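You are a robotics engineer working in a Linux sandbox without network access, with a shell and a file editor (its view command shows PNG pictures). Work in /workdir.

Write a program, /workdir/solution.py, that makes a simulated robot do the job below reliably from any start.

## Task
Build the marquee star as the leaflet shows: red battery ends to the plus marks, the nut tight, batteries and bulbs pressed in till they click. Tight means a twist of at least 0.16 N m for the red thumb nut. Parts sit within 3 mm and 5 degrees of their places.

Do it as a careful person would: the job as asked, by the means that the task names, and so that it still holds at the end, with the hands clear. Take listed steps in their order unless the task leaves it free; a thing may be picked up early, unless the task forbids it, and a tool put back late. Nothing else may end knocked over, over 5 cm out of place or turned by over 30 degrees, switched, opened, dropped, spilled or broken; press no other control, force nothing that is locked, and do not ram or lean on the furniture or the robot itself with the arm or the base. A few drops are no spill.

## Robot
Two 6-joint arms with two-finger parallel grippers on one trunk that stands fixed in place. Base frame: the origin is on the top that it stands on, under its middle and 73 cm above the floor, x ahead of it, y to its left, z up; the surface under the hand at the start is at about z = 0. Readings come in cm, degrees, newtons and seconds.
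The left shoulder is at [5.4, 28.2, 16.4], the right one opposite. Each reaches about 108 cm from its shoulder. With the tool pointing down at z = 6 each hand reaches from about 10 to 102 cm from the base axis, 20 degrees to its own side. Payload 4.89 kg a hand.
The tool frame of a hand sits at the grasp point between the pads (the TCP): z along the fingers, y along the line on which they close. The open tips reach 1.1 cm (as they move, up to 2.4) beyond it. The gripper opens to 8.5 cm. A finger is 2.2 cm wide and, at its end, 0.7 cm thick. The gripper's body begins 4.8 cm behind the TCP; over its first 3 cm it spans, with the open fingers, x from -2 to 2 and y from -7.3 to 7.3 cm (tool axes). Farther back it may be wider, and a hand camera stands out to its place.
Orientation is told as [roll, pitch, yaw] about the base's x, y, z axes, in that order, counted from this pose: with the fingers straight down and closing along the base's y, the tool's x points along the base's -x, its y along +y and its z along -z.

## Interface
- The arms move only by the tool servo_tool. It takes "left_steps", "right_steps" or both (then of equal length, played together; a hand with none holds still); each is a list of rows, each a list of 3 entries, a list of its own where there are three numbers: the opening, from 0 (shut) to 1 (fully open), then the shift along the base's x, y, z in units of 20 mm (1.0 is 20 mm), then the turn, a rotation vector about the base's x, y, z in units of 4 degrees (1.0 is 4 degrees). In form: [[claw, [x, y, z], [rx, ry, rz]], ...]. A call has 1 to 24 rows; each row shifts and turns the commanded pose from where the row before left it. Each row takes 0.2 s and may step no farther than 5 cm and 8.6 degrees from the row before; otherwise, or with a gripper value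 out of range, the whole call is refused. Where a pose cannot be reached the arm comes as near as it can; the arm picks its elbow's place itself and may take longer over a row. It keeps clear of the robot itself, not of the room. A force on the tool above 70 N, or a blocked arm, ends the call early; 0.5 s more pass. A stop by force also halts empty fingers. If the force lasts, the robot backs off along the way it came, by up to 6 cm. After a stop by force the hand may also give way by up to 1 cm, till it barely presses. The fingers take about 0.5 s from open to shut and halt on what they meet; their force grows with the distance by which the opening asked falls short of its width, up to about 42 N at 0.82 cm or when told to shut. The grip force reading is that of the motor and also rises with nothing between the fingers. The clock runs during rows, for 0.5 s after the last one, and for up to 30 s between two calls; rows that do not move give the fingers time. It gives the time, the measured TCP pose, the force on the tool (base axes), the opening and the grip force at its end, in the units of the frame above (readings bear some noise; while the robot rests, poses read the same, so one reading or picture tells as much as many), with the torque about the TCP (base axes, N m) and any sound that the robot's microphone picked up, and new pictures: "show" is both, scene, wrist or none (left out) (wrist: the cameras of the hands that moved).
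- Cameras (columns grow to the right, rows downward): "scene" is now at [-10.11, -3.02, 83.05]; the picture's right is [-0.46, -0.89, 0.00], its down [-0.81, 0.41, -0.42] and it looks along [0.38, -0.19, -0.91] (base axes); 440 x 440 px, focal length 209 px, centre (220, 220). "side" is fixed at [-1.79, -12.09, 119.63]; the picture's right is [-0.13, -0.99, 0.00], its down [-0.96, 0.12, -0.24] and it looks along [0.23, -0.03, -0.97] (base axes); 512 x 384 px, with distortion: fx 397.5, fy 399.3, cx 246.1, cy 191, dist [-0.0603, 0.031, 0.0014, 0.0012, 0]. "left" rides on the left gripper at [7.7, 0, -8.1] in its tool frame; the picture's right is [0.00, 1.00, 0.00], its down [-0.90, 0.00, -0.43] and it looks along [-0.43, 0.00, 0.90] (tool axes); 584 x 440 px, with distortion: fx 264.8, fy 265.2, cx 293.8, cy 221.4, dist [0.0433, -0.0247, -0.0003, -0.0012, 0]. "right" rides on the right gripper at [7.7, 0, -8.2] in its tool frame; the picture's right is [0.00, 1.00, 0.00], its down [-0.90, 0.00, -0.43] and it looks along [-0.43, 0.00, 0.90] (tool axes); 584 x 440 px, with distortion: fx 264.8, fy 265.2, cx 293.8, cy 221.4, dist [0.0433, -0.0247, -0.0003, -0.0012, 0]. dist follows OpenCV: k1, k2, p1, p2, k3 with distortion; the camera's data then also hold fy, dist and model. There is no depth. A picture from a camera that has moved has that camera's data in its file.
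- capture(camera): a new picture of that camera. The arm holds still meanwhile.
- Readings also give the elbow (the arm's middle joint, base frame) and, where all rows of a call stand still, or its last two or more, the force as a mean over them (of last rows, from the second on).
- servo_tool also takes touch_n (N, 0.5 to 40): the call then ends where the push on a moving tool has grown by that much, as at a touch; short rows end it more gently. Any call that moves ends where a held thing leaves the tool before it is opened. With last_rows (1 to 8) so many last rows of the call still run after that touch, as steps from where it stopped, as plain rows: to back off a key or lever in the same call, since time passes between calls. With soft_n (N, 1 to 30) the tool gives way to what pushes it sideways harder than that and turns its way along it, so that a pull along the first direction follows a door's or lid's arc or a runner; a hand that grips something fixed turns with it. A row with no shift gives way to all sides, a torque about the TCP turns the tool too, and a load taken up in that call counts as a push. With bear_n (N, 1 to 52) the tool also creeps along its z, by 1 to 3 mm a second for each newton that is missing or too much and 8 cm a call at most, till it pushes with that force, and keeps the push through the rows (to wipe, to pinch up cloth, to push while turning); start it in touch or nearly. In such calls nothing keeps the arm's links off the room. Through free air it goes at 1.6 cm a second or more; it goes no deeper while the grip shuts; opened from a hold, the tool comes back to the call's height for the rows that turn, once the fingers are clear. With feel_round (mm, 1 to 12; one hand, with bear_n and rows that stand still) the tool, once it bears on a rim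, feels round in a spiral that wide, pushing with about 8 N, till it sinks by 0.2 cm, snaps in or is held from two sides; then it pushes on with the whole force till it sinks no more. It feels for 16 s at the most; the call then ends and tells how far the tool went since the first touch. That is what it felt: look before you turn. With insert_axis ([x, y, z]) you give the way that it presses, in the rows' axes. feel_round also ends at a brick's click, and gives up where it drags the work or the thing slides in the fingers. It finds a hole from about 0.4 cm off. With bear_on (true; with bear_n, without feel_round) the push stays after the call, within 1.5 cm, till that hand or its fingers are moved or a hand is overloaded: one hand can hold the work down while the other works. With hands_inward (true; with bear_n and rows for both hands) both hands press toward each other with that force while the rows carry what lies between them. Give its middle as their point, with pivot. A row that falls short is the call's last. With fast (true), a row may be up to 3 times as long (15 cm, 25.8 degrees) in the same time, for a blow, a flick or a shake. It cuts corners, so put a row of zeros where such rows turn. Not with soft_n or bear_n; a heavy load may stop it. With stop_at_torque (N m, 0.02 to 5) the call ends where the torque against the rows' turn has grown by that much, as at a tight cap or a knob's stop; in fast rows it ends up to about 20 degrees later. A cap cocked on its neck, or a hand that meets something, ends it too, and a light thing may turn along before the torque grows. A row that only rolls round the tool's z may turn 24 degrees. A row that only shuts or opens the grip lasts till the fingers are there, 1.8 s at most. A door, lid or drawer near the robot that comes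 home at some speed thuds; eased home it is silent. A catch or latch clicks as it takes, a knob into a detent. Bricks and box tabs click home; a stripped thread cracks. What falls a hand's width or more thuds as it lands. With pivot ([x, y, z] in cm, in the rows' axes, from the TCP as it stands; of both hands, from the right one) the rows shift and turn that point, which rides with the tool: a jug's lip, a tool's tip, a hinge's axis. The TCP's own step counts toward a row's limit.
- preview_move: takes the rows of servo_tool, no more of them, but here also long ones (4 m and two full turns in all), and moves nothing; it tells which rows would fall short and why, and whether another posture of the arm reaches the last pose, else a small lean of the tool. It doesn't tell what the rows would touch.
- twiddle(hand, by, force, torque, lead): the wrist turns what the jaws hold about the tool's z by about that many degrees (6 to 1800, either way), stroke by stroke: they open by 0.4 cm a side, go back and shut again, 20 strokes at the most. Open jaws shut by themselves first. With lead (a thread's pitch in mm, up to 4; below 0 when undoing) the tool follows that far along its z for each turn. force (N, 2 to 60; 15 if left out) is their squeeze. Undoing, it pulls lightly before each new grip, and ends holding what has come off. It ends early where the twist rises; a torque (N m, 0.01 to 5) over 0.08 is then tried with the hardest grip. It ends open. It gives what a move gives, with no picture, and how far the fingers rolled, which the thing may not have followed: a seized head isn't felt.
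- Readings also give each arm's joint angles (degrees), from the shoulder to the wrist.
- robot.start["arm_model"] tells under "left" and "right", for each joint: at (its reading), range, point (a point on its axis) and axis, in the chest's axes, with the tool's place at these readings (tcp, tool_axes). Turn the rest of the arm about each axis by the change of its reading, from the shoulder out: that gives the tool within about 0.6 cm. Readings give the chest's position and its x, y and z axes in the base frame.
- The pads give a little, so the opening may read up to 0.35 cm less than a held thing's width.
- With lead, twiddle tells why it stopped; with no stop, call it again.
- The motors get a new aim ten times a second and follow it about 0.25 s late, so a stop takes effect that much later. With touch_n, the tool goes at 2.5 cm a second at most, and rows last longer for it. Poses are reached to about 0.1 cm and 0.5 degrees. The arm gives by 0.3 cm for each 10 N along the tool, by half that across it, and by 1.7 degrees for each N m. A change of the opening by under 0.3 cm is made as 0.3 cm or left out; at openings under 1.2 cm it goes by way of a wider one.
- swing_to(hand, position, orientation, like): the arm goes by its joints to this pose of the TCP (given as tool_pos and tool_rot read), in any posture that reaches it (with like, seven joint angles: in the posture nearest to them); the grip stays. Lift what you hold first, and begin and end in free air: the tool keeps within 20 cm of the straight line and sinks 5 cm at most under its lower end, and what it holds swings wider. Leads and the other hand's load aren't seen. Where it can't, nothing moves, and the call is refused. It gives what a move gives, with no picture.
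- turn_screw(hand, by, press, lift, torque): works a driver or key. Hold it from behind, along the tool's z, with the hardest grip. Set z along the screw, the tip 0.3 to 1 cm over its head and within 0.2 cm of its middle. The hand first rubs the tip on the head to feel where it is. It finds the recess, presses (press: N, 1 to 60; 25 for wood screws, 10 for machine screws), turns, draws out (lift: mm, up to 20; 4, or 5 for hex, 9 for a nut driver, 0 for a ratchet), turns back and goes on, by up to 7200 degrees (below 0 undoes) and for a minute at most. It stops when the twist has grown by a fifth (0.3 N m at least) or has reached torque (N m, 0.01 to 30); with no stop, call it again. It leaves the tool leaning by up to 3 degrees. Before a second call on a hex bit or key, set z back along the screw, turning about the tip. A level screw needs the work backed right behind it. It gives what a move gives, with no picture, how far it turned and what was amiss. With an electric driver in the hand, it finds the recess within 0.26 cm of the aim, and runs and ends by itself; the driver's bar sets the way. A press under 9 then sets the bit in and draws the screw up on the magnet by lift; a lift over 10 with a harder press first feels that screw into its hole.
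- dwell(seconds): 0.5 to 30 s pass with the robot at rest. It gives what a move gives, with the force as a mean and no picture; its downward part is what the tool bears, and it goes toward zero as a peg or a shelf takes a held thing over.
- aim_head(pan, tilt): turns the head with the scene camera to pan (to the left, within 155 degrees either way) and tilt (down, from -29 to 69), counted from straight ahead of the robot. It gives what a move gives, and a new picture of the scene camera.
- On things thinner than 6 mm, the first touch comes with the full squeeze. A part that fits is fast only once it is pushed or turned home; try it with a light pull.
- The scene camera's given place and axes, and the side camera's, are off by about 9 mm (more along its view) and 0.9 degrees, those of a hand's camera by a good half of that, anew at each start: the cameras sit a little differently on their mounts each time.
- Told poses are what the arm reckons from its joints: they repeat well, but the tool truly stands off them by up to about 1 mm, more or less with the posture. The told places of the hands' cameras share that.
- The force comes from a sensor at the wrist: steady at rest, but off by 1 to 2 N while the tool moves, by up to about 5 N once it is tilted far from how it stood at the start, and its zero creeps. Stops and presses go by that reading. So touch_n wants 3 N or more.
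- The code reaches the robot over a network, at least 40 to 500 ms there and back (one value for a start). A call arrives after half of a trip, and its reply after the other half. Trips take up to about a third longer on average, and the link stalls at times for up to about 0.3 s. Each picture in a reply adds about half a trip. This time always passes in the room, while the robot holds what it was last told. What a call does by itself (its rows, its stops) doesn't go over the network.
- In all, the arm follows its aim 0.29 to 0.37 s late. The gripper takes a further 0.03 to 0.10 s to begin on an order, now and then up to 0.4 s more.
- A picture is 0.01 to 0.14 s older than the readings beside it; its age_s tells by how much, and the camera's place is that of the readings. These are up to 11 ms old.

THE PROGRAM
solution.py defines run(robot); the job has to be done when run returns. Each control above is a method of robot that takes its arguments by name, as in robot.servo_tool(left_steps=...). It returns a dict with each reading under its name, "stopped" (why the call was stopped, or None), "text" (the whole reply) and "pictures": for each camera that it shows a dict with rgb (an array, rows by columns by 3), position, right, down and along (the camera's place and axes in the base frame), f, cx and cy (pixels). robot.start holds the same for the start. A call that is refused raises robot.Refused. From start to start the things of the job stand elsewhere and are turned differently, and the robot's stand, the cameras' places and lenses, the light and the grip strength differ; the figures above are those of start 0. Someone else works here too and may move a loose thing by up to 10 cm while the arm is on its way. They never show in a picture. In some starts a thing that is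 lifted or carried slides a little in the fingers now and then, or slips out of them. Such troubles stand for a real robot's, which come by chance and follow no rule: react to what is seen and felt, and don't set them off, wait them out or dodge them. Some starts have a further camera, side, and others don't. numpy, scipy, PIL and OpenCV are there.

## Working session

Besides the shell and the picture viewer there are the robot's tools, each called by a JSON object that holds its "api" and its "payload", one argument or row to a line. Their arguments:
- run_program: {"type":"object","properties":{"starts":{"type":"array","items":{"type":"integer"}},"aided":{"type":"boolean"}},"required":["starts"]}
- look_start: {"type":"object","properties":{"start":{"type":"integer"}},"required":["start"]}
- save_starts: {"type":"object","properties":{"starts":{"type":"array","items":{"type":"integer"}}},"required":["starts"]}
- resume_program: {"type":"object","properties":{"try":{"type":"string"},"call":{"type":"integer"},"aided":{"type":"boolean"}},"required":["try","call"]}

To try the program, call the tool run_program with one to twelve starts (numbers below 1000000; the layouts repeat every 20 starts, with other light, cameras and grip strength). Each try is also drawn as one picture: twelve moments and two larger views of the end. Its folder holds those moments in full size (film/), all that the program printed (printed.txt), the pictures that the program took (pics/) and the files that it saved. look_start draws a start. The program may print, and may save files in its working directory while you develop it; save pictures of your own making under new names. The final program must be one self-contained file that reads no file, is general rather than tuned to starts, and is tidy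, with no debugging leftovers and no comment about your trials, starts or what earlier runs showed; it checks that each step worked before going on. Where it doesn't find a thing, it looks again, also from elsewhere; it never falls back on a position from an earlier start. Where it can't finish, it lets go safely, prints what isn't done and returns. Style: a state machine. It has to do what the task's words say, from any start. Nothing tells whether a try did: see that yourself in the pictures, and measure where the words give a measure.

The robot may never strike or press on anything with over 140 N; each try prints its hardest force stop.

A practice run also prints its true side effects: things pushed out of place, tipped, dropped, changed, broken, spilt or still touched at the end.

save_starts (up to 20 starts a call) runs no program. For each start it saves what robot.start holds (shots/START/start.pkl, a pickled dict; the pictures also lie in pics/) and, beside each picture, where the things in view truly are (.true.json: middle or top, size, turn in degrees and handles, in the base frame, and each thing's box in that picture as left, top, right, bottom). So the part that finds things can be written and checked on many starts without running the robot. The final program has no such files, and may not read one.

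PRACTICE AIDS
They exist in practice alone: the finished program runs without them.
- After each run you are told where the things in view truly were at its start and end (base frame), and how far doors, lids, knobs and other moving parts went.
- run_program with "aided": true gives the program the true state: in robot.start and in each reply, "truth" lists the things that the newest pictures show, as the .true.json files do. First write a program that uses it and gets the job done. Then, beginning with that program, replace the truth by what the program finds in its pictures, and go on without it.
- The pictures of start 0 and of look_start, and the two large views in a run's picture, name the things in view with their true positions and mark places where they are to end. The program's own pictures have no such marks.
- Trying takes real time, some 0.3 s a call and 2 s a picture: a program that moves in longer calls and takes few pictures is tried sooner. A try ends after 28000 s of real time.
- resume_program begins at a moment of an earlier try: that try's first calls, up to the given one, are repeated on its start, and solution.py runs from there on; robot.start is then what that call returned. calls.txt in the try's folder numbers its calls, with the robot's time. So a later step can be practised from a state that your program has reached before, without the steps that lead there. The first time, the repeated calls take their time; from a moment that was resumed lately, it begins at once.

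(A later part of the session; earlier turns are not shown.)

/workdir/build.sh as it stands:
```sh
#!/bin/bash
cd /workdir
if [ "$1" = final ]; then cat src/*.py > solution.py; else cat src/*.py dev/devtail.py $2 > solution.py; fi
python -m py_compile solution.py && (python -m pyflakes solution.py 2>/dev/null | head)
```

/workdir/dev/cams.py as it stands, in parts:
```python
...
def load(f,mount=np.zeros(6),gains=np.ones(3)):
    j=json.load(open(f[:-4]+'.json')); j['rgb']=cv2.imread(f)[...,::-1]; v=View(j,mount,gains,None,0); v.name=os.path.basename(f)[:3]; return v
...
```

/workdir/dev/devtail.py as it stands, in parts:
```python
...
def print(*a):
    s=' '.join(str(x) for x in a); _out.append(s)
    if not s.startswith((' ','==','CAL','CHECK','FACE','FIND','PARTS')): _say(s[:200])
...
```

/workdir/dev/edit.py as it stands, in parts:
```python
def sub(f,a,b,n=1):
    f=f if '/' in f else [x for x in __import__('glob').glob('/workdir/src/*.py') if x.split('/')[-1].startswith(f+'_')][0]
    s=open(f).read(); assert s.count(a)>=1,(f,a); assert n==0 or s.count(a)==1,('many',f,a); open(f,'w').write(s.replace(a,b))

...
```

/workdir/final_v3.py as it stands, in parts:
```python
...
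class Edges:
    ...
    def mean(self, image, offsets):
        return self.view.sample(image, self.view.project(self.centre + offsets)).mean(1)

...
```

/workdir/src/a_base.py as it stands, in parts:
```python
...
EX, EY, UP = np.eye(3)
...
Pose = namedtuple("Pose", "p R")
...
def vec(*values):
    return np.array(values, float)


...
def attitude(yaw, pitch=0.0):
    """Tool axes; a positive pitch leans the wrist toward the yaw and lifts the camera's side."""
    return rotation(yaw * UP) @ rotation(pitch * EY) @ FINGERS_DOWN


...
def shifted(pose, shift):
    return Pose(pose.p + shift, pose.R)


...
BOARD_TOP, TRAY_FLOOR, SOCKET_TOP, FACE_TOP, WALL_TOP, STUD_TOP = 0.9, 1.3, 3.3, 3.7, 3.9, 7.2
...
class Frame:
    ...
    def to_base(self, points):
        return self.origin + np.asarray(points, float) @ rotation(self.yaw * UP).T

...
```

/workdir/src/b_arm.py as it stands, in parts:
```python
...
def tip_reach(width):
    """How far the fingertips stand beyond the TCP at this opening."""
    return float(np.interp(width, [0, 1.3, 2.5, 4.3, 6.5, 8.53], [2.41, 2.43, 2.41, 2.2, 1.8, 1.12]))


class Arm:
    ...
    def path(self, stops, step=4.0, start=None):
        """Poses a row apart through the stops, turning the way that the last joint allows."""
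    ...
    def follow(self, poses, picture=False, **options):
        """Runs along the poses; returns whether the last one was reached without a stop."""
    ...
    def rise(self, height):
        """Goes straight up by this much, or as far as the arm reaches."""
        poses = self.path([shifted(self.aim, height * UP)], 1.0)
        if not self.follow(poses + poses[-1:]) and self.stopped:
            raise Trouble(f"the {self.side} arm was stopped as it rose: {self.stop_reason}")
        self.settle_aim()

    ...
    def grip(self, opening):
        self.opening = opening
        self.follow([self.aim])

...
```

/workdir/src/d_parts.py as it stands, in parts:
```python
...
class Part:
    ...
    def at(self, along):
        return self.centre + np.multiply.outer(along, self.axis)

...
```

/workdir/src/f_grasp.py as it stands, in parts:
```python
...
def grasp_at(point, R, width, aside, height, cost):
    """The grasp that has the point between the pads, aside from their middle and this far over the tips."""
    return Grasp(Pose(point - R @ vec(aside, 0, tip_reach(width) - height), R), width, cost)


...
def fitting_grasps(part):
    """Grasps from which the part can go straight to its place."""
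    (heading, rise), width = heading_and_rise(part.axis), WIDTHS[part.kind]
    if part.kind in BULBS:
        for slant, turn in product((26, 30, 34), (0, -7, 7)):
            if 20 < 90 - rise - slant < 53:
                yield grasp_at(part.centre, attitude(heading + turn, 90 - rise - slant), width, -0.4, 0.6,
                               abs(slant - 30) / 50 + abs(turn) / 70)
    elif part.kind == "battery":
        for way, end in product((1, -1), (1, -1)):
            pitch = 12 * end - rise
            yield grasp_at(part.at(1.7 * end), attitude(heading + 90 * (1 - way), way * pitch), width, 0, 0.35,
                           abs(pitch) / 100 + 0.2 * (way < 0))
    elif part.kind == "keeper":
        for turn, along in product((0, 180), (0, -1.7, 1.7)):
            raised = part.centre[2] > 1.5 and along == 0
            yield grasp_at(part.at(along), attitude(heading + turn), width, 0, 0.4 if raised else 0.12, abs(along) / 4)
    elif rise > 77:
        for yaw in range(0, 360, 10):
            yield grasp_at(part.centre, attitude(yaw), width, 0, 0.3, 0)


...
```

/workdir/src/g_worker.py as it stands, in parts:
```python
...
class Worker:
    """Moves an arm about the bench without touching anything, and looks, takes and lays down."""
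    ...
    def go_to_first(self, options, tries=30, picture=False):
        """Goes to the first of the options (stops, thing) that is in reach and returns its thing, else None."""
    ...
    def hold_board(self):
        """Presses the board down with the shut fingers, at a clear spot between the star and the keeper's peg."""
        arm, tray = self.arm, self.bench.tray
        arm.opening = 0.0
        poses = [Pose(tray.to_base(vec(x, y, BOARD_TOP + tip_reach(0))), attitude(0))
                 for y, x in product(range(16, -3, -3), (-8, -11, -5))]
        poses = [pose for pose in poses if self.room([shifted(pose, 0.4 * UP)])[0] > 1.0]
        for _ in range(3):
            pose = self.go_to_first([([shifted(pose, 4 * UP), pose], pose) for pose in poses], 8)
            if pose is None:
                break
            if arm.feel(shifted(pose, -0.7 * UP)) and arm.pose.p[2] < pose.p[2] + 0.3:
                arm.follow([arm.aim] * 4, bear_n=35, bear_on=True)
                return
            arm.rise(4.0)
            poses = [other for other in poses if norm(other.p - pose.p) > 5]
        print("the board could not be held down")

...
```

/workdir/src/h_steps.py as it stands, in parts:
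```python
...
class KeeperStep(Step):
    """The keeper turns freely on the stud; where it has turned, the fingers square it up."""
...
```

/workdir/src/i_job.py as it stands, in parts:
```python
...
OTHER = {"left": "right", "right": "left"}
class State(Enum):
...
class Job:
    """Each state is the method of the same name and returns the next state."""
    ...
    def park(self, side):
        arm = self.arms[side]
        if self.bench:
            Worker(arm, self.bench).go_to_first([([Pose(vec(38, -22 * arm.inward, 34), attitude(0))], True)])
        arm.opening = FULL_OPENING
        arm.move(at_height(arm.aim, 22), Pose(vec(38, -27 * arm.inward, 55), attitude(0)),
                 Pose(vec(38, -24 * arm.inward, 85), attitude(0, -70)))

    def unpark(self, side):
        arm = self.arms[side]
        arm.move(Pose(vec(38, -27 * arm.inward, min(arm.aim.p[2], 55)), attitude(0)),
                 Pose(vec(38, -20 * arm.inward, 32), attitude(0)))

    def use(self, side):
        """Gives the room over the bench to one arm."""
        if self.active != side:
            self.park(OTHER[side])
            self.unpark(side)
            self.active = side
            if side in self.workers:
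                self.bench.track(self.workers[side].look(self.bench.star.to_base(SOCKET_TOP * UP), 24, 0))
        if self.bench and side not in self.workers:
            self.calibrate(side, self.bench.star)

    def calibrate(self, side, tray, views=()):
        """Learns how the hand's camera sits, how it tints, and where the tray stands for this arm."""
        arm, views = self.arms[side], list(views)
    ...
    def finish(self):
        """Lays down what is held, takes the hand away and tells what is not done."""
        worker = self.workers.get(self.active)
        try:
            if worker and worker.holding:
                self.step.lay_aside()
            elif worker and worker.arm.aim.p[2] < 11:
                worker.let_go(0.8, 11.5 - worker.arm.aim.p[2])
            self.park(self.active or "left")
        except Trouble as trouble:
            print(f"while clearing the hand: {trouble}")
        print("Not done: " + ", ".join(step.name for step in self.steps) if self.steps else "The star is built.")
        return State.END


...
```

```bash
cd /workdir; ls -la runs/042_start328; sed -n 80,140p dev/devtail.py; cat resume.sh
```

```text
total 1596
drwxr-xr-x   4 agent agent   4096 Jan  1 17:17 .
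drwxr-xr-x 130 agent agent   4096 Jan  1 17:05 ..
-rw-r--r--   1 agent agent    520 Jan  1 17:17 cal.pkl
-rw-r--r--   1 agent agent   5506 Jan  1  1970 calls.txt
drwxr-xr-x   2 agent agent   4096 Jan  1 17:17 film
-rw-r--r--   1 agent agent 900768 Jan  1  1970 film.png
-rw-r--r--   1 agent agent 585243 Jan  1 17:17 log.pkl
-rw-r--r--   1 agent agent  10686 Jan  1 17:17 log.txt
drwxr-xr-x   2 agent agent   4096 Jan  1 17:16 pics
-rw-r--r--   1 agent agent    370 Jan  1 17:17 printed.txt
-rw-r--r--   1 agent agent  93965 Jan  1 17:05 solution.py
-rw-r--r--   1 agent agent   6122 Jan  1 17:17 states.pkl
    _dump(self); print(f'== next [{ROB[0].n}]')
    if STOP_AFTER and self.step and self.step.name==STOP_AFTER: return State.END
    return _ns(self)
Job.next_step=next_step
def _restore(job):
    d=RESUME; job.steps=job.steps[len(job.steps)-d['left']:]; job.active=d['active']
    for s,(m,g,aim,w,o) in d['arms'].items(): a=job.arms[s]; a.mount,a.gains,a.aim,a.aim_weight,a.opening=m,g,Pose(*aim),w,o
    t,st,lo,fi,fo=d['benches']['left']
    b=Bench(Frame(*t)); b.star=Frame(*st); b.loose=[Part(*p) for p in lo]; b.fitted=[Part(*p) for p in fi]; b.face_on=fo; job.bench=b
    for s in d['benches']: job.workers[s]=Worker(job.arms[s],b)
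    job.start=lambda: State.NEXT_STEP
def run(robot):
    robot=Logged(robot); t0=time.time()
    if RESUME: robot.start=dict(robot.start,arm_model=RESUME['model']); robot.n=RESUME['n']
    job=Job(robot)
    if RESUME: _restore(job)
    try: job.run()
    except Exception: _say(traceback.format_exc()[-600:])
    open('log.txt','w').write('\n'.join(_out)+'\n')
    pickle.dump(STATES,open('states.pkl','wb')); pickle.dump(LOG,open('log.pkl','wb'))
    if 'left' in job.workers:
        T=job.workers['left'].bench.tray
        pickle.dump({s:(a.mount,a.gains) for s,a in job.arms.items()}|{'tray':(T.origin,T.yaw)},open('cal.pkl','wb'))
    print('real',round(time.time()-t0),'sim',robot.t,'calls',robot.n,'left',[s.name for s in job.steps][:1],len(job.steps))
#!/bin/bash
# usage: resume.sh RUN CALL [stop after step]
cd /workdir
python - "$@" <<'P'
import pickle,sys,base64
S=pickle.load(open(f'runs/{sys.argv[1]}/states.pkl','rb')); n=int(sys.argv[2]); d=S[n]; d['n']=n
open('dev/resume.py','w').write(f"\nimport base64\nRESUME=pickle.loads(base64.b64decode({base64.b64encode(pickle.dumps(d))!r}))\nSTOP_AFTER={sys.argv[3] if len(sys.argv)>3 else None!r}\n")
P
./build.sh dev dev/resume.py
```

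```bash
cd /workdir; python - <<'E'
import pickle
for run,rng in (('042_start328',range(111,120)),('022_start68',range(114,122))):
    L=pickle.load(open(f'runs/{run}/log.pkl','rb'))
    print(run)
    for n,tag,name,kw,r in L:
        if n in rng and name=='servo_tool':
            side='right' if 'right_steps' in kw else 'left'
            st=kw[side+'_steps']
            print(n,side,len(st),'claw',st[0][0],r['t'],r[side+'_tool_pos'],r[side+'_tool_rot'],'F',r[side+'_wrist_force'],'M',r[side+'_moment'],'w',r[side+'_grip_width'],'gf',r[side+'_gripper_force'],r[side+'_joint angles'],r['stopped'])
E
python - <<'E'
import pickle,glob
for f in sorted(glob.glob('/workdir/runs/0[2-4]*/log.txt')):
    for l in open(f):
        if 'passed its limit' in l or 'left the tool' in l: print(f[14:27],l[:200].rstrip())
E
```

```text
042_start328
111 left 1 claw 0.0 206.1 [20.3, 5.5, 3.75] [0.2, 0.1, 0.1] F [-0.3, -1.1, 2.3] M [-0.04, 0.05, 0.05] w 1.8 gf 36.4 [48.7, 3.7, 0.0, 138.2, 141.7, 90.1, 48.8] None
112 right 17 claw 1.0 210.2 [37.94, -20.06, 31.91] [0.0, 0.0, 0.0] F [0.6, 0.2, 0.9] M [-0.02, 0.08, 0.02] w 8.53 gf 0.0 [14.2, -17.6, 0.0, 108.8, 91.2, 90.0, 14.3] None
114 right 13 claw 0.0 214.4 [20.22, -18.99, 7.24] [0.1, -0.1, 0.0] F [0.3, 0.2, 0.6] M [-0.03, 0.04, 0.02] w 0.0 gf 30.1 [28.6, -24.9, 0.0, 151.8, 126.9, 90.0, 28.6] None
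115 right 19 claw 0.0 218.7 [20.29, -18.94, 3.35] [0.0, 0.0, -0.1] F [-2.8, -0.7, 18.0] M [-0.18, 0.12, -0.05] w 0.61 gf 0.1 [28.6, -16.6, 0.0, 155.6, 139.1, 90.0, 28.7] stopped in row 18 (right hand): the force on the tool passed its limit at 83 N (the readings are from after the stop); the commanded pose is now the measured one
116 right 4 claw 0.0 220.2 [20.19, -18.98, 3.28] [-0.2, 0.0, -0.1] F [-7.8, -5.7, 34.3] M [-0.06, 0.09, -0.02] w 0.0 gf 27.6 [28.7, -16.5, 0.0, 155.6, 139.0, 90.1, 28.9] None
117 left 8 claw 0.0 222.5 [20.28, 5.46, 5.36] [0.2, 0.1, 0.1] F [0.0, 0.7, -0.9] M [-0.1, 0.0, -0.02] w 1.8 gf 36.9 [48.7, 1.2, 0.0, 137.1, 138.2, 90.1, 48.8] None
118 right 7 claw 0.0 223.8 [20.21, -19.0, 5.12] [0.0, 0.1, -0.1] F [0.2, 0.6, -0.3] M [-0.08, 0.02, 0.0] w 0.0 gf 29.8 [28.6, -20.9, 0.0, 153.9, 133.0, 90.0, 28.7] stopped in row 4 (right hand): the held thing left the tool; the commanded pose is now the measured one
119 left 8 claw 0.0 226.1 [20.3, 5.47, 11.42] [0.2, 0.1, 0.1] F [0.0, 0.1, -0.4] M [0.0, 0.0, -0.03] w 1.8 gf 37.4 [48.7, -6.5, 0.0, 132.4, 125.7, 90.1, 48.7] None
022_start68
114 right 17 claw 1.0 210.6 [37.99, -20.01, 31.91] [-0.1, 0.0, -0.1] F [-0.2, -0.2, 0.2] M [0.04, -0.03, -0.01] w 8.53 gf 0.1 [14.4, -17.5, 0.0, 108.7, 91.2, 90.1, 14.5] None
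116 right 13 claw 0.0 214.9 [20.23, -18.88, 7.21] [-0.1, -0.1, -0.1] F [-0.5, 0.0, 0.5] M [0.0, -0.06, 0.0] w 0.0 gf 36.4 [28.9, -24.6, 0.0, 151.6, 127.1, 90.1, 29.0] None
117 right 19 claw 0.0 219.2 [20.18, -18.9, 3.29] [-0.1, 0.0, -0.1] F [-0.6, 0.4, 1.0] M [-0.05, -0.07, 0.0] w 0.0 gf 35.7 [28.9, -16.4, 0.0, 155.6, 139.1, 90.1, 29.0] stopped in row 18 (right hand): the force on the tool changed by as much as was asked; the commanded pose now lies on the row's line, as far along as the tool got
118 right 4 claw 0.0 220.8 [20.18, -18.9, 3.29] [-0.2, 0.0, -0.1] F [-8.1, -5.3, 33.8] M [-0.13, 0.14, -0.01] w 0.0 gf 34.4 [29.0, -16.3, 0.0, 155.6, 139.1, 90.2, 29.0] None
119 left 8 claw 0.0 223.1 [20.29, 5.49, 5.49] [-0.1, 0.1, -0.1] F [-0.5, -0.7, -0.3] M [0.09, -0.06, -0.01] w 1.8 gf 44.8 [48.6, 0.9, 0.0, 137.2, 138.1, 89.9, 48.4] None
120 right 6 claw 0.0 225.1 [20.2, -18.94, 7.26] [-0.1, -0.1, -0.1] F [-0.8, 0.1, 0.0] M [-0.01, -0.12, -0.03] w 0.0 gf 36.3 [28.9, -24.7, 0.0, 151.6, 126.9, 90.1, 29.0] None
022_start63/l     [84 148.5] servo_t [30.98, 16.38, 7.72] F [1.1, 0.0, -0.2] w 0.0 stopped in row 6 (left hand): the held thing left the tool; the commanded pose is now the measured one
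024_start101/     [75 146.1] servo_t [50.07, 24.97, 7.5] F [0.5, -0.4, -0.4] w 0.0 stopped in row 6 (left hand): the held thing left the tool; the commanded pose is now the measured one
024_start101/ first battery: the left arm was stopped as it rose: the held thing left the tool
042_start328/     [115 218.7] {'touch_n': 4.0} [20.29, -18.94, 3.35] F [-2.8, -0.7, 18.0] w 0.61 stopped in row 18 (right hand): the force on the tool passed its limit at 83 N (the readings are from after the stop)
042_start328/     [118 223.8] servo_t [20.21, -19.0, 5.12] F [0.2, 0.6, -0.3] w 0.0 stopped in row 4 (right hand): the held thing left the tool; the commanded pose is now the measured one
042_start328/ keeper: the right arm was stopped as it rose: the held thing left the tool
042_start328/     [134 257.0] servo_t [40.11, 20.08, 7.11] F [0.0, -0.9, 0.1] w 0.0 stopped in row 6 (left hand): the held thing left the tool; the commanded pose is now the measured one
042_start328/ keeper: the left arm was stopped as it rose: the held thing left the tool
```

```bash
cd /workdir; cat > solution.py <<'E'
import numpy as np
def run(robot):
    r=robot.start
    print(r['right_tool_pos'],r['right_grip_width'])
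    for step in (0.25,0.1,0.25,0.1):
        res=[]
        for k in range(10):
            z=r['right_tool_pos'][2]
            dz=(7.24 if step>0.2 else 4.6)+0.025*k-z
            n=int(abs(dz)/2)+1
            r=robot.servo_tool(right_steps=[[0,[0,0,dz/2/n],[0,0,0]]]*n+[[0,[0,0,0],[0,0,0]]]*2,show='none')
            s0=r['stopped']
            r=robot.servo_tool(right_steps=[[0,[0,0,-step/2],[0,0,0]]]*20,touch_n=4,show='none')
            s=r['stopped'] or ''
            res.append((s[s.find('at'):][:8] if 'limit' in s else 't')+f" z{r['right_tool_pos'][2]} F{r['right_wrist_force'][2]} w{r['right_grip_width']}"+('!' if s0 else ''))
        print(step,' | '.join(res))
E
```

```text
(no output)
```

{"api": "resume_program", "payload": {
  "try": "042_start328",
  "call": 114
}}

```text
start 328: the program ran to its end; ended at 443 s after 80 calls; force stops 3, the hardest at 96 N; side effects: marquee board is still touched; mq keeper is still touched; picture: runs/043_start328/film.png
truly, at the start (base frame, cm): battery keeper middle [20.2, 5.5, 1.9], turned -90.0 degrees; star face middle [24.9, -64.4, 1.8], turned 95.0 degrees; glitter rosette middle [45.9, 8.2, 1.4], turned 87.0 degrees; teal battery middle [28.4, 3.2, 1.6], turned 154.0 degrees; teal battery middle [14.9, 2.9, 1.6], turned -92.0 degrees; red thumb nut middle [38.2, 1.5, 1.6], turned 20.0 degrees; red bulb middle [37.6, -7.0, 1.8], turned 37.0 degrees; red bulb middle [22.5, 14.2, 0.9], turned 85.0 degrees; red bulb middle [47.5, -6.8, 1.8], turned 63.0 degrees; red bulb middle [14.1, -1.4, 1.3], turned 120.0 degrees; red bulb middle [41.2, -10.1, 1.8], turned -62.0 degrees; gold bulb middle [36.7, 10.8, 1.3], turned 136.0 degrees; gold bulb middle [44.4, -2.7, 1.8], turned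 26.0 degrees; gold bulb middle [44.1, 2.8, 1.8], turned -28.0 degrees; gold bulb middle [29.7, 13.9, 0.9], turned 58.0 degrees; gold bulb middle [13.1, -15.3, 0.9], turned -159.0 degrees
truly, at the end (base frame, cm): battery keeper middle [20.2, 5.5, 1.9], turned -90.0 degrees; star face middle [24.9, -64.4, 1.8], turned 95.0 degrees; glitter rosette middle [45.9, 8.2, 1.4], turned 87.0 degrees; teal battery middle [30.3, -32.0, 2.1], turned -91.0 degrees; teal battery middle [26.1, -32.0, 2.1], turned -90.0 degrees; red thumb nut middle [38.2, 1.5, 1.6], turned 20.0 degrees; red bulb middle [37.6, -7.0, 1.8], turned 37.0 degrees; red bulb middle [22.5, 14.2, 0.9], turned 85.0 degrees; red bulb middle [47.5, -6.8, 1.8], turned 63.0 degrees; red bulb middle [14.1, -1.5, 1.3], turned 132.0 degrees; red bulb middle [41.2, -10.1, 1.8], turned -62.0 degrees; gold bulb middle [36.5, 11.0, 1.3], turned 141.0 degrees; gold bulb middle [44.4, -2.7, 1.8], turned 26.0 degrees; gold bulb middle [44.1, 2.8, 1.8], turned -28.0 degrees; gold bulb middle [29.7, 13.9, 0.9], turned 58.0 degrees; gold bulb middle [13.1, -15.3, 0.9], turned -159.0 degrees
[20.24, -18.97, 7.25] 0.0
0.25 t z3.29 F0.9 w0.0 | t z3.31 F0.6 w0.0 | t z3.3 F0.5 w0.0 | t z3.3 F3.6 w0.0 | t z3.3 F7.4 w0.0 | at 81 N  z3.36 F1.1 w0.0 | t z3.29 F0.2 w0.0 | t z3.29 F0.5 w0.0 | t z3.3 F4.4 w0.0 | t z3.31 F2.0 w0.0
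0.1 t z3.3 F1.7 w0.0 | t z3.29 F0.9 w0.0 | t z3.31 F0.6 w0.0 | t z3.31 F1.5 w0.0 | at 96 N  z3.3 F0.5 w0.0 | t z3.31 F0.8 w0.0 | t z3.3 F1.3 w0.0 | t z3.3 F2.4 w0.0 | t z3.31 F0.7 w0.0 | t z3.29 F1.5 w0.0
0.25 t z3.31 F0.9 w0.0 | at 76 N  z3.3 F8.4 w0.0 | t z3.31 F0.6 w0.0 | t z3.31 F4.4 w0.0 | t z3.32 F0.5 w0.0 | t z3.31 F3.0 w0.0 | t z3.29 F1.4 w0.0 | t z3.31 F3.3 w0.0 | t z3.3 F2.7 w0.0 | t z3.29 F0.6 w0.0
0.1 t z3.3 F1.3 w0.0 | t z3.29 F0.9 w0.0 | t z3.31 F1.7 w0.0 | t z3.3 F1.7 w0.0 | t z3.3 F1.2 w0.0 | t z3.28 F0.8 w0.0 | t z3.3 F1.2 w0.0 | t z3.3 F1.4 w0.0 | t z3.29 F1.7 w0.0 | t z3.29 F0.5 w0.0
```

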